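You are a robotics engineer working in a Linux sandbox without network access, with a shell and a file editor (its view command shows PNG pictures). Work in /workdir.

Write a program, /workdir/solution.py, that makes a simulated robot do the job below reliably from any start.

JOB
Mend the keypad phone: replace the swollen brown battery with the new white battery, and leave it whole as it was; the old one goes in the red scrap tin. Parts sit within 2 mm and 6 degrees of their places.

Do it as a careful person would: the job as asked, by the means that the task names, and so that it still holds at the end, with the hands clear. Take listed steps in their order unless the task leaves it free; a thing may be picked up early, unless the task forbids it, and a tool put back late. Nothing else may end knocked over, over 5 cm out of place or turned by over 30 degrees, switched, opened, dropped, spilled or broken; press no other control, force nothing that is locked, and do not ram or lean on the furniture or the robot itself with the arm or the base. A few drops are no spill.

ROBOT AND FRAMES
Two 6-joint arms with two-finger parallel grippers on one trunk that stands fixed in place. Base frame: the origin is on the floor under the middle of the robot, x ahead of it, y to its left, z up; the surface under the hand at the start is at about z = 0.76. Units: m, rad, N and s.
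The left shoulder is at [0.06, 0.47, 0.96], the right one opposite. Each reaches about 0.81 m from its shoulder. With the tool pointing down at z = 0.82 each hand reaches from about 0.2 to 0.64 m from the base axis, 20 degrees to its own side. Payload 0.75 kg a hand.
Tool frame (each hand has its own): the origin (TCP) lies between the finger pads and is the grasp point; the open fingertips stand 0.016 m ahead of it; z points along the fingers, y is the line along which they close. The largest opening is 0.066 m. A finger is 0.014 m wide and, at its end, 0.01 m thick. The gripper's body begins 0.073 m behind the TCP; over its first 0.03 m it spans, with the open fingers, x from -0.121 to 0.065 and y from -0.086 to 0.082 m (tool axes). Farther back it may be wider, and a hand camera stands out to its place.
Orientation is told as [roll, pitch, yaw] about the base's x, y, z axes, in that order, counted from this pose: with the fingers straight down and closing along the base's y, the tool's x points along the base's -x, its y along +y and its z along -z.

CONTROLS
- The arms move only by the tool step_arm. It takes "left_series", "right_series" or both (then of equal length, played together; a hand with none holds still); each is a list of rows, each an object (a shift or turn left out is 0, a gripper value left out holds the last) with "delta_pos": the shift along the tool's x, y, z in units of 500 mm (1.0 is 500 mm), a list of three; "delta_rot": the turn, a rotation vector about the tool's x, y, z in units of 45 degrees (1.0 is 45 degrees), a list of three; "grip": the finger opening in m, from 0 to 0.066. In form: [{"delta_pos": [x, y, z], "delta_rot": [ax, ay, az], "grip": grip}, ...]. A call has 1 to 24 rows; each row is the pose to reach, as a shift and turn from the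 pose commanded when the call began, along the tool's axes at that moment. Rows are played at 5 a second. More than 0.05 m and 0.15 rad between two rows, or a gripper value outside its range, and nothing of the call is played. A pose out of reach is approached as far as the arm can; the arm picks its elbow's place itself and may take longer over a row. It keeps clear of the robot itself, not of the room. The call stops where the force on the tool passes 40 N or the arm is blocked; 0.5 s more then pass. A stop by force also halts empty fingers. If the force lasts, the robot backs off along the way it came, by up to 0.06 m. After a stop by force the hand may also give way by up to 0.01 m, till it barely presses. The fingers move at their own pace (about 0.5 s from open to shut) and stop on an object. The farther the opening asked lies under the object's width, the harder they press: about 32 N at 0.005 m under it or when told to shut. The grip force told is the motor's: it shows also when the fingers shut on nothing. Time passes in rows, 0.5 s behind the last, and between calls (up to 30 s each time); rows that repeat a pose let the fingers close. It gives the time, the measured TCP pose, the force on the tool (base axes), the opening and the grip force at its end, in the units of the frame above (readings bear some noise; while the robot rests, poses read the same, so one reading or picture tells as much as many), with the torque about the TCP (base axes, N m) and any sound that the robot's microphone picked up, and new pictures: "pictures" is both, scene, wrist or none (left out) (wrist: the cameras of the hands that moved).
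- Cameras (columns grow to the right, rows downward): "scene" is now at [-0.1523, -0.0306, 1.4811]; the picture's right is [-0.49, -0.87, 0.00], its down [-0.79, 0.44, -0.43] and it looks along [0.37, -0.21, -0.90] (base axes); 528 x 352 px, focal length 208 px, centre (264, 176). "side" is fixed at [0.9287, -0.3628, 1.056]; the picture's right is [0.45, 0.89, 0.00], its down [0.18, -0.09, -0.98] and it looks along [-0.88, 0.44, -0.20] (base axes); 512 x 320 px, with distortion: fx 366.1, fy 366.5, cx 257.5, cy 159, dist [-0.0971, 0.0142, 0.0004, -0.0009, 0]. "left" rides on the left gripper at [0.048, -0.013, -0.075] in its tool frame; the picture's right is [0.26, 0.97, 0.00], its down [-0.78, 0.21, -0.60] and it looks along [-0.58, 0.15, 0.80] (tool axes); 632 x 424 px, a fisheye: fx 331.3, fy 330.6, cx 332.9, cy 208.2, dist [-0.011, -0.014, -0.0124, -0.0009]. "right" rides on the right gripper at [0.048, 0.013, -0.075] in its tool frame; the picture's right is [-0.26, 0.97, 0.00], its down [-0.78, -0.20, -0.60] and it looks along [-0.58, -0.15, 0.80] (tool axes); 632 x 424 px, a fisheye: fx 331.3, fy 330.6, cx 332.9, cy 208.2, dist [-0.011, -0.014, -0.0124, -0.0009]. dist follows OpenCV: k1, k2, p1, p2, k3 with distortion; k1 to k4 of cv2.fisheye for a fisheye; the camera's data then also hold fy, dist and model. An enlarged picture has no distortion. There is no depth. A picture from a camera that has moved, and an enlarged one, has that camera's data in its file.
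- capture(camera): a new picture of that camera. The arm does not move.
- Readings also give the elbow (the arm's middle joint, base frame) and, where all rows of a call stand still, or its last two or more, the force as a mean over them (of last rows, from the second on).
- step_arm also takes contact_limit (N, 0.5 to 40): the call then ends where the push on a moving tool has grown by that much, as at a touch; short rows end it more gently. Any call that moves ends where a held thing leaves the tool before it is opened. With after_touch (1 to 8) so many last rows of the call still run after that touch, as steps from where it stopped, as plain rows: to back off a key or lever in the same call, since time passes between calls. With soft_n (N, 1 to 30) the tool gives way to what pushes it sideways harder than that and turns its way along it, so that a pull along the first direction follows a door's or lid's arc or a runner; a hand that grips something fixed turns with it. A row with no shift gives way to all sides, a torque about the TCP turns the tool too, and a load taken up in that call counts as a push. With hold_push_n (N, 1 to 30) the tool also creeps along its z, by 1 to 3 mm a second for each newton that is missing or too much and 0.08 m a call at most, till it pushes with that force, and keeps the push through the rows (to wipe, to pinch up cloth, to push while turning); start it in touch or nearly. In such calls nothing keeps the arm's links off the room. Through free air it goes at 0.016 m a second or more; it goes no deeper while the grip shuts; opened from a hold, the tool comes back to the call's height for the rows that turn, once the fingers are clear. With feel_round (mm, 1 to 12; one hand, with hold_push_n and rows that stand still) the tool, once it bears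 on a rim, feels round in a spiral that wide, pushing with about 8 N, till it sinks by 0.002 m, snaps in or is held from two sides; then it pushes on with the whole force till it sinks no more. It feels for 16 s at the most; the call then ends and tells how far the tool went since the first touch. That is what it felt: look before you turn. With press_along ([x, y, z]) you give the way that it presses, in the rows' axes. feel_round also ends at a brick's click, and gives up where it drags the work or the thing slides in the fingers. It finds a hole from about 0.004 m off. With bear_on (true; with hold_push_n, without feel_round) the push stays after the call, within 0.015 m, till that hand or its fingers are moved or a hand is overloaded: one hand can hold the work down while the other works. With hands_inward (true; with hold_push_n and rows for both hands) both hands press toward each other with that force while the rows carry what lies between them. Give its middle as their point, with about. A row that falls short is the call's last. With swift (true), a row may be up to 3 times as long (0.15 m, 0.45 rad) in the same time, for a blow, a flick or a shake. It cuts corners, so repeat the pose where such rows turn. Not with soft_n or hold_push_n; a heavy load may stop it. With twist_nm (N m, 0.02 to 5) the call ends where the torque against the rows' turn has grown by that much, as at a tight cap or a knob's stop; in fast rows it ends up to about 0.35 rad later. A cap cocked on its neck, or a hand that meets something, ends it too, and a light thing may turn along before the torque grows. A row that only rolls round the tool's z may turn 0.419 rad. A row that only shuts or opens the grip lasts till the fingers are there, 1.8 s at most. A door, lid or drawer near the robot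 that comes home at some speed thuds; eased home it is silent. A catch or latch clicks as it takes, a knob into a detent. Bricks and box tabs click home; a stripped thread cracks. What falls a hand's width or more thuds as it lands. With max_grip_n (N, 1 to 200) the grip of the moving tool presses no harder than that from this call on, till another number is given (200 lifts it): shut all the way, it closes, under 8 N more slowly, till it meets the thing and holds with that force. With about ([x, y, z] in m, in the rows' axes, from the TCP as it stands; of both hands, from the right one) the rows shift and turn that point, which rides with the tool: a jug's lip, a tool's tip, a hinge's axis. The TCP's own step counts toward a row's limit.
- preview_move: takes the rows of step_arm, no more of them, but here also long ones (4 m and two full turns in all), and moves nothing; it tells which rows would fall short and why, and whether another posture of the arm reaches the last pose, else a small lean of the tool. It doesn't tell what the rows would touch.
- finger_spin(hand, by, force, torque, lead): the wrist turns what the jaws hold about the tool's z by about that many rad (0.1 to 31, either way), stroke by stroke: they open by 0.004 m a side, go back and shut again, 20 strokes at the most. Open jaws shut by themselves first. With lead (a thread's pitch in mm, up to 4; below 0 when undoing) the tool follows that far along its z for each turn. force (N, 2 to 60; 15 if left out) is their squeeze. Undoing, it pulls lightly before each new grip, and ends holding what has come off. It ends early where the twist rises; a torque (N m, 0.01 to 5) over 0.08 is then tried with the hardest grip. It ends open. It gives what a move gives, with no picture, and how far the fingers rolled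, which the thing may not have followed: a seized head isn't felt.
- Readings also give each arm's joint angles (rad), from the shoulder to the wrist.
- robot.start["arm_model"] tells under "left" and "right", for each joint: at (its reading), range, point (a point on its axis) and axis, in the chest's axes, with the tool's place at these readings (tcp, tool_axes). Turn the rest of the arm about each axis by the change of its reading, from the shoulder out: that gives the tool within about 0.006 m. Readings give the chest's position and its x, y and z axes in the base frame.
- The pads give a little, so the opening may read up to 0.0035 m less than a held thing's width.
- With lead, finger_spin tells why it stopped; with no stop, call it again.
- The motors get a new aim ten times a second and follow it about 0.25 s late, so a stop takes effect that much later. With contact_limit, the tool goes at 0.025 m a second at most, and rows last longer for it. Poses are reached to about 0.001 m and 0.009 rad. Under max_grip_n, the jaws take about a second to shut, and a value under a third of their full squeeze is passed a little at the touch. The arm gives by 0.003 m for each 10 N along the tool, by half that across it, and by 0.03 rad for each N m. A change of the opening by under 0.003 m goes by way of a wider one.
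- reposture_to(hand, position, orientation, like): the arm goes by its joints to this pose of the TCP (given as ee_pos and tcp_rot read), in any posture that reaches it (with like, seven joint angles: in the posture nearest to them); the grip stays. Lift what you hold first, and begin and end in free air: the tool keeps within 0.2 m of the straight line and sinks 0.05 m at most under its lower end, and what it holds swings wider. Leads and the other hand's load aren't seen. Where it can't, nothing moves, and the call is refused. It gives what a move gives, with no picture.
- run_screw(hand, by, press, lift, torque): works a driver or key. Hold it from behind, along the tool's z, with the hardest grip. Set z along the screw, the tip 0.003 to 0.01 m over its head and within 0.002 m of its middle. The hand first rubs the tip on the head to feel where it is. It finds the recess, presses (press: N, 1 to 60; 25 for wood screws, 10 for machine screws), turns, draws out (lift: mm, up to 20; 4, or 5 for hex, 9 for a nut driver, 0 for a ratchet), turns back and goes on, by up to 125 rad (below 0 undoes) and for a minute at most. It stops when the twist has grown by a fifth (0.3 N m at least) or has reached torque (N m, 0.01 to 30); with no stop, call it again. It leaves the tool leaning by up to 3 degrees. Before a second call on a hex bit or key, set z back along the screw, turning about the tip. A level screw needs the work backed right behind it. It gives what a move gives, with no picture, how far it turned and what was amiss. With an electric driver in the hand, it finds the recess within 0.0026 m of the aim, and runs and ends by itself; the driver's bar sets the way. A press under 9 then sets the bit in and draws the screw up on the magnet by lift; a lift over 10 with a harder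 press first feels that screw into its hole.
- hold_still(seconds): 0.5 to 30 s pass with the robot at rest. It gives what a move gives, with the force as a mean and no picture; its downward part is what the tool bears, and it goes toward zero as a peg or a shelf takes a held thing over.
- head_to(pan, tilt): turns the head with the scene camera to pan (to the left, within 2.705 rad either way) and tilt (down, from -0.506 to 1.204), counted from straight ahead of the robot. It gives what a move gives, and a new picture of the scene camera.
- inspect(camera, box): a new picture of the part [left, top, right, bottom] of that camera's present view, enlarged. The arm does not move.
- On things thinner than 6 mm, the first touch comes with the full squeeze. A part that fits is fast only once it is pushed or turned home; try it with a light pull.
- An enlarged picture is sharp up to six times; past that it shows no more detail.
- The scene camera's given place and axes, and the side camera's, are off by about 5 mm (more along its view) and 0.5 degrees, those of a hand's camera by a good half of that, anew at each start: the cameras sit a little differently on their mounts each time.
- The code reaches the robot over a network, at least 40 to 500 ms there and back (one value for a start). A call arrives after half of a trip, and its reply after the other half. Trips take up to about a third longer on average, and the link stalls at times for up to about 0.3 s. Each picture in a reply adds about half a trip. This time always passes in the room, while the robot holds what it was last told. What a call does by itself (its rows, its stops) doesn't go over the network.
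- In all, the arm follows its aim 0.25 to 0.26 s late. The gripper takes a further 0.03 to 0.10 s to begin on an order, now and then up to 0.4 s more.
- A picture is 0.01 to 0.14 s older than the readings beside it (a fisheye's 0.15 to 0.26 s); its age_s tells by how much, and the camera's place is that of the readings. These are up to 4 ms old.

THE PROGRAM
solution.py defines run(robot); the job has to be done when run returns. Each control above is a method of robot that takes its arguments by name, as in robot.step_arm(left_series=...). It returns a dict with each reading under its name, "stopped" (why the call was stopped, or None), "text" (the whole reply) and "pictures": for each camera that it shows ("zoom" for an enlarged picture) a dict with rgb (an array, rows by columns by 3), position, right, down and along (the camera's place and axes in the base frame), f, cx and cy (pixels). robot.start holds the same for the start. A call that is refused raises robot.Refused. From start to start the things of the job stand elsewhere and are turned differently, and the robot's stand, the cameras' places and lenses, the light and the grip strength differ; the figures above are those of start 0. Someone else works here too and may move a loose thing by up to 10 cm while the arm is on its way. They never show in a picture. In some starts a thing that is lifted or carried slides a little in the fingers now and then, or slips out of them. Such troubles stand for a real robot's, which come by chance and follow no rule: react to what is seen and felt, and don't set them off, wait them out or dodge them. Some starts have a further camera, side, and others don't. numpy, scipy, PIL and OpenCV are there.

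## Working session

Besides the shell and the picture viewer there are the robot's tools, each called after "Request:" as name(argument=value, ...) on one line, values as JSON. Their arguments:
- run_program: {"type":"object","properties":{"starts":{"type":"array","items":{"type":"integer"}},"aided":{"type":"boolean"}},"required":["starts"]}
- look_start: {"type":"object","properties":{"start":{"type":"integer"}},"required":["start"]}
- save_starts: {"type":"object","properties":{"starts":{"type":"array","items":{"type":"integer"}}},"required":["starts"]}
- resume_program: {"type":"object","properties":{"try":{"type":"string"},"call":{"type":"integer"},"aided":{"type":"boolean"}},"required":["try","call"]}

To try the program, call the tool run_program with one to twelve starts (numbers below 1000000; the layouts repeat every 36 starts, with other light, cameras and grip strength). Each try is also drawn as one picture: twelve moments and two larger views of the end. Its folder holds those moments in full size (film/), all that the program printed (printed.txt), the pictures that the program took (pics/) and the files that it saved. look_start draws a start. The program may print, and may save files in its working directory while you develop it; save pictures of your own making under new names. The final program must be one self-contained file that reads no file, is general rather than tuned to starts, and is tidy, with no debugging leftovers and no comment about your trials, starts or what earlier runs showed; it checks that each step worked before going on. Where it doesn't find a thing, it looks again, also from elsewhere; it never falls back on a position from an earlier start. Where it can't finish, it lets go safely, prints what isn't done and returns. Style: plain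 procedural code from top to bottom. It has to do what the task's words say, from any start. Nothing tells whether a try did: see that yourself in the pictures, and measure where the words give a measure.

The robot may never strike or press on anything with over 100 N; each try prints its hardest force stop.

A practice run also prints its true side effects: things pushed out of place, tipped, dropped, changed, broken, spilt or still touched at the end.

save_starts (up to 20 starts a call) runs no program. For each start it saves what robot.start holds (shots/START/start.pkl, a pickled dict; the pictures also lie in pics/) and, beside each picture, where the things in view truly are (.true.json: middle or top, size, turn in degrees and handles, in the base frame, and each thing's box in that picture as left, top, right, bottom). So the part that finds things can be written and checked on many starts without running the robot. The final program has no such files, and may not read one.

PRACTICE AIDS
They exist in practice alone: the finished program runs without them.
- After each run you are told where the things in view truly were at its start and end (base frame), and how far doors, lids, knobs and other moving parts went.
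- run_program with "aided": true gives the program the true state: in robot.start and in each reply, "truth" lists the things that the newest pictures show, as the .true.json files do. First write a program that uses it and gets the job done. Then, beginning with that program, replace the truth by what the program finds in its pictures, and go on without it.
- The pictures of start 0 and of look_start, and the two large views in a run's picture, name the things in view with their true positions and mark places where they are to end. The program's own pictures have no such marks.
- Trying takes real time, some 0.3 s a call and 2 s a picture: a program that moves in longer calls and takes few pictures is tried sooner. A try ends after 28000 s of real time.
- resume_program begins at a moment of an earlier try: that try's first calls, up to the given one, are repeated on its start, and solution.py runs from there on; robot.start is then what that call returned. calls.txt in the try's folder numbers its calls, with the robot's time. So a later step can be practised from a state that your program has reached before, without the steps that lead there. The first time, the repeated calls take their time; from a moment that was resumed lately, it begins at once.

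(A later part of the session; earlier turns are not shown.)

Request:
run_program(starts=[38,39,41,43,44,45,46,48,51,52,53,55], aided=true)

```text
start 38: the program ran to its end; ended at 650 s after 297 calls; force stops 0; side effects: none; picture: runs/041_start38/film.png
truly, at the start (base frame, m): black keypad phone middle [0.403, -0.037, 0.768], turned -81.0 degrees; new white battery middle [0.415, 0.163, 0.763], turned 50.0 degrees; teal battery cover middle [0.385, -0.04, 0.772], turned -81.0 degrees; tin top [0.338, -0.184, 0.764], turned -101.0 degrees; red scrap tin middle [0.338, -0.184, 0.774], turned -101.0 degrees; battery rest middle [0.31, 0.079, 0.766], turned -105.0 degrees; charging board middle [0.55, -0.01, 0.763], turned -86.0 degrees; cordless soldering iron middle [0.692, -0.215, 0.786], turned 0.0 degrees
truly, at the end (base frame, m): black keypad phone middle [0.403, -0.038, 0.768], turned -83.0 degrees; new white battery middle [0.384, -0.041, 0.77], turned -83.0 degrees; teal battery cover middle [0.385, -0.041, 0.772], turned -83.0 degrees; swollen brown battery middle [0.342, -0.181, 0.767], turned -169.0 degrees; tin top [0.342, -0.181, 0.764], turned -101.0 degrees; red scrap tin middle [0.342, -0.181, 0.774], turned -101.0 degrees; red opened phone middle [0.535, 0.32, 0.764], turned -90.0 degrees; battery rest middle [0.31, 0.079, 0.766], turned -105.0 degrees; power bank button middle [0.614, -0.145, 0.779], slid to -0.0 (shut 0.0, open 0.002); cordless soldering iron middle [0.692, -0.215, 0.786], turned 0.0 degrees; hot plate power button middle [0.693, 0.298, 0.791], slid to -0.0 (shut 0.0, open 0.002); gold back cover middle [0.68, 0.405, 0.763], turned -4.0 degrees
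truly, parts that move: hot plate power button slides from 0 (shut) to 2 (open) mm: -0 at the start, -0 to -0 on the way, -0 at the end; power bank button slides from 0 (shut) to 2 (open) mm: -0 at the start, -0 to -0 on the way, -0 at the end; charger power button slides from 0 (shut) to 2 (open) mm: -0 at the start, -0 to -0 on the way, -0 at the end; charger lid turns from 0 (shut) to 105 (open) degrees: -0 at the start, -0 to -0 on the way, -0 at the end; hot plate dial turns from -50 (shut) to 50 (open) degrees: -50 at the start, -50 to -50 on the way, -50 at the end
Setback: practice drop
Setback: the new battery is not where it was
Setback: practice drop
Setback: practice drop
The phone is mended.

start 39: the program ran to its end; ended at 536 s after 242 calls; force stops 0; side effects: none; picture: runs/041_start39/film.png
truly, at the start (base frame, m): black keypad phone middle [0.476, -0.069, 0.768], turned -125.0 degrees; new white battery middle [0.531, 0.109, 0.765], turned -51.0 degrees; teal battery cover middle [0.461, -0.058, 0.772], turned -125.0 degrees; tin top [0.384, -0.135, 0.764], turned 55.0 degrees; red scrap tin middle [0.384, -0.135, 0.774], turned 55.0 degrees; battery rest middle [0.557, 0.046, 0.766], turned -111.0 degrees; charging board middle [0.665, -0.184, 0.763], turned -131.0 degrees
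truly, at the end (base frame, m): black keypad phone middle [0.469, -0.066, 0.768], turned -125.0 degrees; new white battery middle [0.452, -0.055, 0.77], turned -125.0 degrees; teal battery cover middle [0.454, -0.055, 0.772], turned -125.0 degrees; swollen brown battery middle [0.386, -0.136, 0.767], turned -55.0 degrees; tin top [0.388, -0.138, 0.764], turned 55.0 degrees; red scrap tin middle [0.388, -0.138, 0.774], turned 55.0 degrees; soldering iron power button middle [0.573, -0.382, 0.796], slid to -0.0 (shut 0.0, open 0.002); cordless soldering iron middle [0.62, -0.43, 0.786], turned -45.0 degrees; power bank button middle [0.614, -0.325, 0.779], slid to -0.0 (shut 0.0, open 0.002); soldering iron rest middle [0.607, -0.416, 0.774], turned -45.0 degrees; wireless power bank middle [0.689, -0.364, 0.769], turned -135.0 degrees
truly, parts that move: soldering iron power button slides from 0 (shut) to 2 (open) mm: -0 at the start, -0 to -0 on the way, -0 at the end; power bank button slides from 0 (shut) to 2 (open) mm: -0 at the start, -0 to -0 on the way, -0 at the end; charger lid turns from 0 (shut) to 105 (open) degrees: -0 at the start, -0 to -0 on the way, -0 at the end; hot plate dial turns from -50 (shut) to 50 (open) degrees: -50 at the start, -50 to -50 on the way, -50 at the end; charger power button slides from 0 (shut) to 2 (open) mm: -0 at the start, -0 to -0 on the way, -0 at the end
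Setback: practice drop
Setback: practice drop
Setback: the cover lies otherwise than it seemed
Setback: practice drop
The phone is mended.

start 41: the program ran to its end; ended at 944 s after 458 calls; force stops 3, the hardest at 40 N; side effects: none; picture: runs/041_start41/film.png
truly, at the start (base frame, m): black keypad phone middle [0.424, -0.063, 0.768], turned -96.0 degrees; new white battery middle [0.473, 0.147, 0.763], turned -133.0 degrees; teal battery cover middle [0.406, -0.061, 0.772], turned -96.0 degrees; tin top [0.477, -0.191, 0.764], turned -106.0 degrees; red scrap tin middle [0.477, -0.191, 0.774], turned -106.0 degrees; battery rest middle [0.551, -0.015, 0.766], turned -96.0 degrees; charging board middle [0.65, -0.01, 0.763], turned -86.0 degrees; red opened phone middle [0.635, 0.32, 0.764], turned -90.0 degrees; soldering iron power button middle [0.725, -0.215, 0.796], slid to -0.0 (shut 0.0, open 0.002); power bank button middle [0.714, -0.145, 0.779], slid to -0.0 (shut 0.0, open 0.002)
truly, at the end (base frame, m): black keypad phone middle [0.426, -0.06, 0.768], turned -94.0 degrees; new white battery middle [0.405, -0.059, 0.77], turned -94.0 degrees; teal battery cover middle [0.407, -0.059, 0.772], turned -94.0 degrees; swollen brown battery middle [0.478, -0.189, 0.767], turned -174.0 degrees; tin top [0.48, -0.19, 0.764], turned -106.0 degrees; red scrap tin middle [0.48, -0.19, 0.774], turned -106.0 degrees; red opened phone middle [0.635, 0.32, 0.764], turned -90.0 degrees
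truly, parts that move: soldering iron power button slides from 0 (shut) to 2 (open) mm: -0 at the start, -0 to -0 on the way, -0 at the end; power bank button slides from 0 (shut) to 2 (open) mm: -0 at the start, -0 to -0 on the way, -0 at the end; charger lid turns from 0 (shut) to 105 (open) degrees: -0 at the start, -0 to -0 on the way, -0 at the end; hot plate dial turns from -50 (shut) to 50 (open) degrees: -50 at the start, -50 to -50 on the way, -50 at the end; hot plate power button slides from 0 (shut) to 2 (open) mm: -0 at the start, -0 to -0 on the way, -0 at the end
Setback: practice drop
Setback: the right arm stopped short: stopped in row 10 (right hand): the force on the tool passed its limit at 40 N (the readings are from after the stop); the commanded pose is now the measured one
Setback: the right arm stopped short: stopped in row 9 (right hand): the force on the tool passed its limit at 40 N (the readings are from after the stop); the commanded pose is now the measured one
Setback: the fingers do not get down to the cover
Setback: the right arm stopped short: stopped in row 10 (right hand): the force on the tool passed its limit at 40 N (the readings are from after the stop); the commanded pose is now the measured one
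Setback: the fingers do not get down to the cover
Setback: the fingers do not get down to the cover
Setback: the fingers do not get down to the cover
Setback: practice drop
Setback: practice drop
The phone is mended.

start 43: the program ran to its end; ended at 585 s after 295 calls; force stops 0; side effects: none; picture: runs/041_start43/film.png
truly, at the start (base frame, m): black keypad phone middle [0.409, 0.026, 0.768], turned -45.0 degrees; new white battery middle [0.433, 0.109, 0.767], turned 3.0 degrees; teal battery cover middle [0.396, 0.013, 0.772], turned -45.0 degrees; tin top [0.464, -0.116, 0.764], turned -86.0 degrees; red scrap tin middle [0.464, -0.116, 0.774], turned -86.0 degrees; battery rest middle [0.451, 0.151, 0.766], turned -76.0 degrees; charging board middle [0.6, 0.04, 0.763], turned -86.0 degrees; power bank button middle [0.664, -0.095, 0.779], slid to -0.0 (shut 0.0, open 0.002); cordless soldering iron middle [0.743, -0.165, 0.786], turned 0.0 degrees; red opened phone middle [0.585, 0.37, 0.764], turned -90.0 degrees
truly, at the end (base frame, m): black keypad phone middle [0.411, 0.023, 0.768], turned -45.0 degrees; new white battery middle [0.397, 0.009, 0.77], turned -45.0 degrees; teal battery cover middle [0.398, 0.01, 0.772], turned -45.0 degrees; swollen brown battery middle [0.465, -0.116, 0.767], turned 5.0 degrees; tin top [0.464, -0.116, 0.764], turned -86.0 degrees; battery rest middle [0.451, 0.151, 0.766], turned -76.0 degrees; red opened phone middle [0.585, 0.37, 0.764], turned -90.0 degrees; red scrap tin middle [0.464, -0.116, 0.774], turned -86.0 degrees
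truly, parts that move: power bank button slides from 0 (shut) to 2 (open) mm: -0 at the start, -0 to -0 on the way, -0 at the end; charger power button slides from 0 (shut) to 2 (open) mm: -0 at the start, -0 to -0 on the way, -0 at the end; hot plate dial turns from -50 (shut) to 50 (open) degrees: -50 at the start, -50 to -50 on the way, -50 at the end; charger lid turns from 0 (shut) to 105 (open) degrees: -0 at the start, -0 to -0 on the way, -0 at the end; soldering iron power button slides from 0 (shut) to 2 (open) mm: -0 at the start, -0 to -0 on the way, -0 at the end
Setback: practice drop
Setback: practice drop
Setback: practice drop
Setback: the fingers do not get down to the cover
The phone is mended.

start 44: the program ran to its end; ended at 783 s after 329 calls; force stops 0; side effects: none; picture: runs/041_start44/film.png
truly, at the start (base frame, m): black keypad phone middle [0.35, -0.011, 0.768], turned -118.0 degrees; new white battery middle [0.491, 0.028, 0.763], turned -53.0 degrees; teal battery cover middle [0.333, -0.003, 0.772], turned -118.0 degrees; tin top [0.395, -0.135, 0.764], turned -100.0 degrees; red scrap tin middle [0.395, -0.135, 0.774], turned -100.0 degrees; battery rest middle [0.431, 0.143, 0.766], turned -61.0 degrees; soldering iron power button middle [0.675, -0.165, 0.796], slid to -0.0 (shut 0.0, open 0.002); power bank button middle [0.664, -0.095, 0.779], slid to -0.0 (shut 0.0, open 0.002); charging board middle [0.6, 0.04, 0.763], turned -86.0 degrees; cordless soldering iron middle [0.743, -0.165, 0.786], turned 0.0 degrees; soldering iron rest middle [0.724, -0.165, 0.774], turned 0.0 degrees; wireless power bank middle [0.745, -0.07, 0.769], turned -90.0 degrees; red opened phone middle [0.585,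 0.37, 0.764], turned -90.0 degrees
truly, at the end (base frame, m): black keypad phone middle [0.351, -0.003, 0.768], turned -117.0 degrees; new white battery middle [0.333, 0.006, 0.77], turned -117.0 degrees; teal battery cover middle [0.334, 0.005, 0.772], turned -117.0 degrees; swollen brown battery middle [0.394, -0.124, 0.767], turned -169.0 degrees; tin top [0.393, -0.134, 0.764], turned -100.0 degrees; red scrap tin middle [0.393, -0.134, 0.774], turned -100.0 degrees; battery rest middle [0.431, 0.143, 0.766], turned -61.0 degrees; red opened phone middle [0.585, 0.37, 0.764], turned -90.0 degrees
truly, parts that move: soldering iron power button slides from 0 (shut) to 2 (open) mm: -0 at the start, -0 to -0 on the way, -0 at the end; power bank button slides from 0 (shut) to 2 (open) mm: -0 at the start, -0 to -0 on the way, -0 at the end; charger power button slides from 0 (shut) to 2 (open) mm: -0 at the start, -0 to -0 on the way, -0 at the end; charger lid turns from 0 (shut) to 105 (open) degrees: -0 at the start, -0 to -0 on the way, -0 at the end; hot plate dial turns from -50 (shut) to 50 (open) degrees: -50 at the start, -50 to -50 on the way, -50 at the end; hot plate power button slides from 0 (shut) to 2 (open) mm: -0 at the start, -0 to -0 on the way, -0 at the end
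Setback: practice drop
Setback: the old battery lies otherwise than it seemed
Setback: the old battery is not where it was
Setback: the old battery lies otherwise than it seemed
Setback: practice drop
The phone is mended.

start 45: the program ran to its end; ended at 610 s after 247 calls; force stops 0; side effects: none; picture: runs/041_start45/film.png
truly, at the start (base frame, m): black keypad phone middle [0.393, -0.058, 0.768], turned -101.0 degrees; new white battery middle [0.433, 0.087, 0.766], turned -147.0 degrees; teal battery cover middle [0.375, -0.055, 0.772], turned -101.0 degrees; tin top [0.327, -0.176, 0.764], turned -77.0 degrees; red scrap tin middle [0.327, -0.176, 0.774], turned -77.0 degrees; battery rest middle [0.395, 0.058, 0.766], turned -62.0 degrees; power bank button middle [0.614, -0.145, 0.779], slid to -0.0 (shut 0.0, open 0.002); charging board middle [0.55, -0.01, 0.763], turned -86.0 degrees; cordless soldering iron middle [0.692, -0.215, 0.786], turned 0.0 degrees; soldering iron rest middle [0.674, -0.215, 0.774], turned 0.0 degrees; wireless power bank middle [0.695, -0.12, 0.769], turned -90.0 degrees
truly, at the end (base frame, m): black keypad phone middle [0.393, -0.06, 0.768], turned -101.0 degrees; new white battery middle [0.374, -0.056, 0.77], turned -101.0 degrees; teal battery cover middle [0.375, -0.056, 0.772], turned -101.0 degrees; swollen brown battery middle [0.324, -0.174, 0.767], turned -166.0 degrees; tin top [0.325, -0.176, 0.764], turned -77.0 degrees; red scrap tin middle [0.325, -0.176, 0.774], turned -77.0 degrees; red opened phone middle [0.535, 0.32, 0.764], turned -90.0 degrees; battery rest middle [0.4, 0.054, 0.766], turned -57.0 degrees; soldering iron power button middle [0.625, -0.215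, 0.796], slid to -0.0 (shut 0.0, open 0.002); power bank button middle [0.614, -0.145, 0.779], slid to -0.0 (shut 0.0, open 0.002); cordless soldering iron middle [0.692, -0.215, 0.786], turned 0.0 degrees; hot plate power button middle [0.693, 0.298, 0.791], slid to -0.0 (shut 0.0, open 0.002); gold back cover middle [0.68, 0.405, 0.763], turned -4.0 degrees
truly, parts that move: power bank button slides from 0 (shut) to 2 (open) mm: -0 at the start, -0 to -0 on the way, -0 at the end; hot plate power button slides from 0 (shut) to 2 (open) mm: -0 at the start, -0 to -0 on the way, -0 at the end; soldering iron power button slides from 0 (shut) to 2 (open) mm: -0 at the start, -0 to -0 on the way, -0 at the end; charger power button slides from 0 (shut) to 2 (open) mm: -0 at the start, -0 to -0 on the way, -0 at the end; charger lid turns from 0 (shut) to 105 (open) degrees: -0 at the start, -0 to -0 on the way, -0 at the end; hot plate dial turns from -50 (shut) to 50 (open) degrees: -50 at the start, -50 to -50 on the way, -50 at the end
Setback: practice drop
Setback: practice drop
Setback: practice drop
Setback: the old battery lies otherwise than it seemed
Setback: the cover is not where it was
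The phone is mended.

start 46: the program ran to its end; ended at 536 s after 258 calls; force stops 0; side effects: none; picture: runs/041_start46/film.png
truly, at the start (base frame, m): black keypad phone middle [0.341, -0.016, 0.768], turned -70.0 degrees; new white battery middle [0.287, 0.116, 0.763], turned 162.0 degrees; teal battery cover middle [0.324, -0.022, 0.772], turned -70.0 degrees; tin top [0.458, -0.148, 0.764], turned -97.0 degrees; battery rest middle [0.484, 0.06, 0.766], turned -67.0 degrees; red scrap tin middle [0.458, -0.148, 0.774], turned -97.0 degrees; charging board middle [0.6, 0.04, 0.763], turned -86.0 degrees; red opened phone middle [0.585, 0.37, 0.764], turned -90.0 degrees; charger power button middle [0.727, 0.018, 0.785], slid to -0.0 (shut 0.0, open 0.002); hot plate dial middle [0.735, 0.222, 0.788], turned to -50.0 degrees (shut -50.0, open 50.0); battery charger middle [0.775, 0.05, 0.774], turned -90.0 degrees; charger lid middle [0.787, 0.051, 0.793], turned to -0.0 degrees (shut 0.0, open 105.0); wireless power bank middle [0.745, -0.07, 0.769], turned -90.0 degrees; hot plate power button middle [0.743, 0.348, 0.791], slid to -0.0 (shut 0.0, open 0.002)
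truly, at the end (base frame, m): black keypad phone middle [0.343, -0.012, 0.768], turned -74.0 degrees; new white battery middle [0.324, -0.018, 0.77], turned -74.0 degrees; teal battery cover middle [0.325, -0.017, 0.772], turned -74.0 degrees; swollen brown battery middle [0.447, -0.134, 0.767], turned -16.0 degrees; tin top [0.458, -0.148, 0.764], turned -97.0 degrees; red scrap tin middle [0.458, -0.148, 0.774], turned -97.0 degrees; red opened phone middle [0.585, 0.37, 0.764], turned -90.0 degrees; battery rest middle [0.484, 0.06, 0.766], turned -67.0 degrees
truly, parts that move: charger power button slides from 0 (shut) to 2 (open) mm: -0 at the start, -0 to -0 on the way, -0 at the end; hot plate dial turns from -50 (shut) to 50 (open) degrees: -50 at the start, -50 to -50 on the way, -50 at the end; charger lid turns from 0 (shut) to 105 (open) degrees: -0 at the start, -0 to -0 on the way, -0 at the end; hot plate power button slides from 0 (shut) to 2 (open) mm: -0 at the start, -0 to -0 on the way, -0 at the end; power bank button slides from 0 (shut) to 2 (open) mm: -0 at the start, -0 to -0 on the way, -0 at the end; soldering iron power button slides from 0 (shut) to 2 (open) mm: -0 at the start, -0 to -0 on the way, -0 at the end
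Setback: practice drop
Setback: practice drop
Setback: practice drop
The phone is mended.

start 48: the program ran to its end; ended at 788 s after 361 calls; force stops 1, the hardest at 40 N; side effects: none; picture: runs/041_start48/film.png
truly, at the start (base frame, m): black keypad phone middle [0.471, -0.179, 0.768], turned -64.0 degrees; new white battery middle [0.436, -0.1, 0.763], turned -38.0 degrees; teal battery cover middle [0.454, -0.187, 0.772], turned -64.0 degrees; tin top [0.31, -0.144, 0.764], turned -1.0 degrees; battery rest middle [0.318, 0.05, 0.766], turned -91.0 degrees; red scrap tin middle [0.31, -0.144, 0.774], turned -1.0 degrees; charging board middle [0.6, -0.01, 0.763], turned -86.0 degrees; power bank button middle [0.664, -0.145, 0.779], slid to -0.0 (shut 0.0, open 0.002); soldering iron power button middle [0.675, -0.215, 0.796], slid to -0.0 (shut 0.0, open 0.002); charger power button middle [0.727, -0.032, 0.785], slid to -0.0 (shut 0.0, open 0.002); cordless soldering iron middle [0.742, -0.215, 0.786], turned 0.0 degrees; soldering iron rest middle [0.724, -0.215, 0.774], turned 0.0 degrees
truly, at the end (base frame, m): black keypad phone middle [0.419, 0.031, 0.768], turned -16.0 degrees; new white battery middle [0.45, -0.192, 0.763], turned -37.0 degrees; teal battery cover middle [0.39, 0.04, 0.775], turned -3.0 degrees; swollen brown battery middle [0.413, 0.011, 0.77], turned -16.0 degrees; tin top [0.31, -0.144, 0.764], turned -1.0 degrees; red scrap tin middle [0.31, -0.144, 0.774], turned -1.0 degrees; red opened phone middle [0.585, 0.32, 0.764], turned -90.0 degrees; battery rest middle [0.324, 0.042, 0.766], turned -93.0 degrees; soldering iron power button middle [0.675, -0.215, 0.796], slid to -0.0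 (shut 0.0, open 0.002)
truly, parts that move: power bank button slides from 0 (shut) to 2 (open) mm: -0 at the start, -0 to -0 on the way, -0 at the end; soldering iron power button slides from 0 (shut) to 2 (open) mm: -0 at the start, -0 to -0 on the way, -0 at the end; charger power button slides from 0 (shut) to 2 (open) mm: -0 at the start, -0 to -0 on the way, -0 at the end; charger lid turns from 0 (shut) to 105 (open) degrees: -0 at the start, -0 to -0 on the way, -0 at the end; hot plate dial turns from -50 (shut) to 50 (open) degrees: -50 at the start, -50 to -50 on the way, -50 at the end
Setback: practice drop
Setback: the cover lies otherwise than it seemed
Setback: practice drop
Setback: the fingers do not get down to the cover
Setback: the fingers do not get down to the cover
Setback: the fingers do not get down to the cover
Setback: the fingers do not get down to the cover
Setback: the fingers do not get down to the cover
Setback: the left arm stopped short: stopped in row 7 (left hand): the force on the tool passed its limit at 40 N (the readings are from after the stop); the commanded pose is now the measured one
Setback: the fingers do not get down to the cover
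Setback: the fingers do not get down to the cover
Setback: the fingers do not get down to the cover
Setback: the fingers do not get down to the cover
Setback: the fingers do not get down to the cover
Setback: the fingers do not get down to the cover
Not done: taking the cover off, putting the old battery in the tin, fitting the new battery, leaving the phone closed and in its place, making sure that the old battery is still in the tin

start 51: the program ran to its end; ended at 668 s after 276 calls; force stops 0; side effects: none; picture: runs/041_start51/film.png
truly, at the start (base frame, m): black keypad phone middle [0.382, 0.041, 0.768], turned -73.0 degrees; new white battery middle [0.482, 0.009, 0.763], turned -1.0 degrees; teal battery cover middle [0.364, 0.035, 0.772], turned -73.0 degrees; tin top [0.464, -0.093, 0.764], turned -92.0 degrees; battery rest middle [0.42, 0.147, 0.766], turned -76.0 degrees; red scrap tin middle [0.464, -0.093, 0.774], turned -92.0 degrees; charging board middle [0.65, 0.09, 0.763], turned -86.0 degrees; red opened phone middle [0.635, 0.42, 0.764], turned -90.0 degrees
truly, at the end (base frame, m): black keypad phone middle [0.386, 0.03, 0.768], turned -73.0 degrees; new white battery middle [0.366, 0.024, 0.77], turned -73.0 degrees; teal battery cover middle [0.368, 0.024, 0.772], turned -73.0 degrees; swollen brown battery middle [0.438, -0.089, 0.767], turned -23.0 degrees; tin top [0.464, -0.093, 0.764], turned -92.0 degrees; battery rest middle [0.42, 0.147, 0.766], turned -76.0 degrees; red scrap tin middle [0.464, -0.093, 0.774], turned -92.0 degrees; red opened phone middle [0.635, 0.42, 0.764], turned -90.0 degrees
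truly, parts that move: power bank button slides from 0 (shut) to 2 (open) mm: -0 at the start, -0 to -0 on the way, -0 at the end; charger lid turns from 0 (shut) to 105 (open) degrees: -0 at the start, -0 to -0 on the way, -0 at the end; hot plate dial turns from -50 (shut) to 50 (open) degrees: -50 at the start, -50 to -50 on the way, -50 at the end
Setback: practice drop
Setback: practice drop
Setback: practice drop
Setback: the new battery is not where it was
Setback: the fingers do not get down to the cover
Setback: the fingers do not get down to the cover
The phone is mended.

start 52: the program ran to its end; ended at 1057 s after 450 calls; force stops 0; side effects: none; picture: runs/041_start52/film.png
truly, at the start (base frame, m): black keypad phone middle [0.455, -0.02, 0.768], turned -56.0 degrees; new white battery middle [0.349, 0.199, 0.763], turned 77.0 degrees; teal battery cover middle [0.439, -0.031, 0.772], turned -56.0 degrees; tin top [0.346, -0.158, 0.764], turned -89.0 degrees; red scrap tin middle [0.346, -0.158, 0.774], turned -89.0 degrees; battery rest middle [0.334, 0.1, 0.766], turned -99.0 degrees; soldering iron power button middle [0.675, -0.165, 0.796], slid to -0.0 (shut 0.0, open 0.002); power bank button middle [0.664, -0.095, 0.779], slid to -0.0 (shut 0.0, open 0.002); cordless soldering iron middle [0.742, -0.165, 0.786], turned 0.0 degrees; charging board middle [0.6, 0.04, 0.763], turned -86.0 degrees; soldering iron rest middle [0.724, -0.165, 0.774], turned 0.0 degrees; red opened phone middle [0.585, 0.37, 0.764], turned -90.0 degrees; wireless power bank middle [0.745, -0.07, 0.769], turned -90.0 degrees
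truly, at the end (base frame, m): black keypad phone middle [0.451, -0.018, 0.768], turned -53.0 degrees; new white battery middle [0.435, -0.029, 0.77], turned -53.0 degrees; teal battery cover middle [0.436, -0.029, 0.772], turned -52.0 degrees; swollen brown battery middle [0.348, -0.134, 0.78], turned 1.0 degrees; tin top [0.346, -0.158, 0.764], turned -89.0 degrees; red scrap tin middle [0.346, -0.158, 0.774], turned -89.0 degrees; battery rest middle [0.331, 0.1, 0.766], turned -100.0 degrees; red opened phone middle [0.585, 0.37, 0.764], turned -90.0 degrees
truly, parts that move: soldering iron power button slides from 0 (shut) to 2 (open) mm: -0 at the start, -0 to -0 on the way, -0 at the end; power bank button slides from 0 (shut) to 2 (open) mm: -0 at the start, -0 to -0 on the way, -0 at the end; charger lid turns from 0 (shut) to 105 (open) degrees: -0 at the start, -0 to -0 on the way, -0 at the end; hot plate dial turns from -50 (shut) to 50 (open) degrees: -50 at the start, -50 to -50 on the way, -50 at the end; charger power button slides from 0 (shut) to 2 (open) mm: -0 at the start, -0 to -0 on the way, -0 at the end
Setback: practice drop
Setback: practice drop
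Setback: practice drop
Setback: the fingers do not get down to the cover
Setback: the fingers do not get down to the cover
Setback: the fingers do not get down to the cover
Setback: the fingers do not get down to the cover
Setback: the cover does not go into its place
Setback: the phone is not where it was
The phone is mended.

start 53: the program ran to its end; ended at 744 s after 340 calls; force stops 0; side effects: none; picture: runs/041_start53/film.png
truly, at the start (base frame, m): black keypad phone middle [0.462, -0.145, 0.768], turned -82.0 degrees; new white battery middle [0.287, 0.084, 0.763], turned 87.0 degrees; teal battery cover middle [0.443, -0.148, 0.772], turned -82.0 degrees; tin top [0.271, -0.065, 0.764], turned 4.0 degrees; red scrap tin middle [0.271, -0.065, 0.774], turned 4.0 degrees; battery rest middle [0.443, 0.001, 0.766], turned -60.0 degrees; charging board middle [0.55, -0.01, 0.763], turned -86.0 degrees; power bank button middle [0.614, -0.145, 0.779], slid to -0.0 (shut 0.0, open 0.002); cordless soldering iron middle [0.693, -0.215, 0.786], turned 0.0 degrees; soldering iron rest middle [0.674, -0.215, 0.774], turned 0.0 degrees
truly, at the end (base frame, m): black keypad phone middle [0.462, -0.142, 0.768], turned -81.0 degrees; new white battery middle [0.442, -0.145, 0.77], turned -81.0 degrees; teal battery cover middle [0.444, -0.145, 0.772], turned -81.0 degrees; swollen brown battery middle [0.274, -0.064, 0.767], turned 95.0 degrees; tin top [0.271, -0.065, 0.764], turned 4.0 degrees; red opened phone middle [0.535, 0.32, 0.764], turned -90.0 degrees; red scrap tin middle [0.271, -0.065, 0.774], turned 4.0 degrees; power bank button middle [0.614, -0.145, 0.779], slid to -0.0 (shut 0.0, open 0.002); cordless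 soldering iron middle [0.693, -0.215, 0.786], turned 0.0 degrees; hot plate power button middle [0.693, 0.298, 0.791], slid to -0.0 (shut 0.0, open 0.002); gold back cover middle [0.68, 0.405, 0.763], turned -4.0 degrees; battery rest middle [0.443, 0.001, 0.766], turned -60.0 degrees
truly, parts that move: power bank button slides from 0 (shut) to 2 (open) mm: -0 at the start, -0 to -0 on the way, -0 at the end; hot plate power button slides from 0 (shut) to 2 (open) mm: -0 at the start, -0 to -0 on the way, -0 at the end; soldering iron power button slides from 0 (shut) to 2 (open) mm: -0 at the start, -0 to -0 on the way, -0 at the end; charger power button slides from 0 (shut) to 2 (open) mm: -0 at the start, -0 to -0 on the way, -0 at the end; charger lid turns from 0 (shut) to 105 (open) degrees: -0 at the start, -0 to -0 on the way, -0 at the end; hot plate dial turns from -50 (shut) to 50 (open) degrees: -50 at the start, -50 to -50 on the way, -50 at the end
Setback: practice drop
Setback: the right arm stopped short: stopped in row 12 (right hand): the held thing left the tool; the commanded pose is now the measured one
Setback: practice drop
Setback: practice drop
The phone is mended.

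start 55: the program ran to its end; ended at 705 s after 352 calls; force stops 0; side effects: none; picture: runs/041_start55/film.png
truly, at the start (base frame, m): black keypad phone middle [0.406, 0.013, 0.768], turned -81.0 degrees; new white battery middle [0.317, -0.119, 0.763], turned -37.0 degrees; teal battery cover middle [0.387, 0.01, 0.772], turned -81.0 degrees; tin top [0.485, -0.092, 0.764], turned -92.0 degrees; battery rest middle [0.404, 0.121, 0.766], turned -101.0 degrees; red scrap tin middle [0.485, -0.092, 0.774], turned -92.0 degrees; charging board middle [0.6, 0.04, 0.763], turned -86.0 degrees; red opened phone middle [0.585, 0.37, 0.764], turned -90.0 degrees
truly, at the end (base frame, m): black keypad phone middle [0.408, 0.006, 0.768], turned -84.0 degrees; new white battery middle [0.388, 0.005, 0.77], turned -84.0 degrees; teal battery cover middle [0.389, 0.004, 0.772], turned -84.0 degrees; swollen brown battery middle [0.486, -0.09, 0.767], turned 178.0 degrees; tin top [0.485, -0.092, 0.764], turned -92.0 degrees; battery rest middle [0.404, 0.121, 0.766], turned -101.0 degrees; red opened phone middle [0.585, 0.37, 0.764], turned -90.0 degrees; red scrap tin middle [0.485, -0.092, 0.774], turned -92.0 degrees
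truly, parts that move: power bank button slides from 0 (shut) to 2 (open) mm: -0 at the start, -0 to -0 on the way, -0 at the end; charger power button slides from 0 (shut) to 2 (open) mm: -0 at the start, -0 to -0 on the way, -0 at the end; soldering iron power button slides from 0 (shut) to 2 (open) mm: -0 at the start, -0 to -0 on the way, -0 at the end; charger lid turns from 0 (shut) to 105 (open) degrees: -0 at the start, -0 to -0 on the way, -0 at the end; hot plate dial turns from -50 (shut) to 50 (open) degrees: -50 at the start, -50 to -50 on the way, -50 at the end
Setback: the right arm stopped short: stopped in row 9 (right hand): the held thing left the tool; the commanded pose is now the measured one
Setback: the left arm stopped short: stopped in row 6 (left hand): the held thing left the tool; the commanded pose is now the measured one
Setback: practice drop
The phone is mended.
```

```bash
cd /workdir && ls && wc -l a_*.py dev.py && cat mk.sh mke.sh e32.py && ls runs | tail -15
```

```text
__pycache__
a_arm.py
a_do.py
a_find.py
a_plan.py
a_see.py
a_things.py
allviews.pkl
ba.pkl
c1.py
c2.py
c3.py
core.py
dev.py
e20.py
e21.py
e22.py
e23.py
e24.py
e30.py
e31.py
e32.py
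ev.py
j1.py
j2.py
j3.py
j4.py
j5.py
j6.py
jm.py
ld.py
lg.py
lw.py
mk.sh
mke.sh
mont.py
ms1.py
o1.py
old
ot.sh
p1.py
p2.py
p3.py
p4.py
par.pkl
pics
plan1.py
pp.py
rs.py
runs
shots
sm.sh
solution.py
st.py
start0
sub.py
t1.py
t2.py
t3.py
t4.py
t5.py
t6.py
tab.py
tints.pkl
v1.py
v2.py
v2a.txt
v2b.txt
v3.py
v4.py
v5.py
v6.py
v7.py
v8.py
v9.py
vis.py
vm.py
  203 a_arm.py
  335 a_do.py
  171 a_find.py
  194 a_plan.py
  200 a_see.py
  146 a_things.py
   52 dev.py
 1301 total
#!/bin/sh
cd /workdir; cat a_arm.py a_things.py a_see.py a_find.py a_plan.py a_do.py dev.py > solution.py; python3 -m py_compile solution.py
#!/bin/sh
cd /workdir; cat a_arm.py a_things.py a_see.py a_find.py a_plan.py a_do.py dev.py rs.py $1 > solution.py; python3 -m py_compile solution.py
# practice only: lets go of the load somewhere on the way, to exercise the recovery
true_carry=carry; DROPS=[]; RNG=[]
def carry(robot,hand,goal):
    if not RNG: RNG.append(np.random.default_rng(int(np.sum(robot.start['pictures']['scene']['rgb'][::7,::7]))))
    rng=RNG[0]
    if len(DROPS)>=3 or rng.random()>(0.2 if hand['load']['name']=='phone' else 0.5): return true_carry(robot,hand,goal)
    global move
    true_move=move; u=rng.uniform(0.05,1)
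    def part(robot,hand,goals,step):
        true_move(robot,hand,[goals[0],between(goals[0],goals[1],u)],step)
    move=part
    try: true_carry(robot,hand,goal)
    finally: move=true_move
    DROPS.append(u); log('letgo',hand['load']['name'],u)
    set_grip(robot,hand,span(hand['load'],hand['hold'])+0.008)
    raise Setback('practice drop')
038_start71
039_start13
040_start13
041_start38
041_start39
041_start41
041_start43
041_start44
041_start45
041_start46
041_start48
041_start51
041_start52
041_start53
041_start55
```

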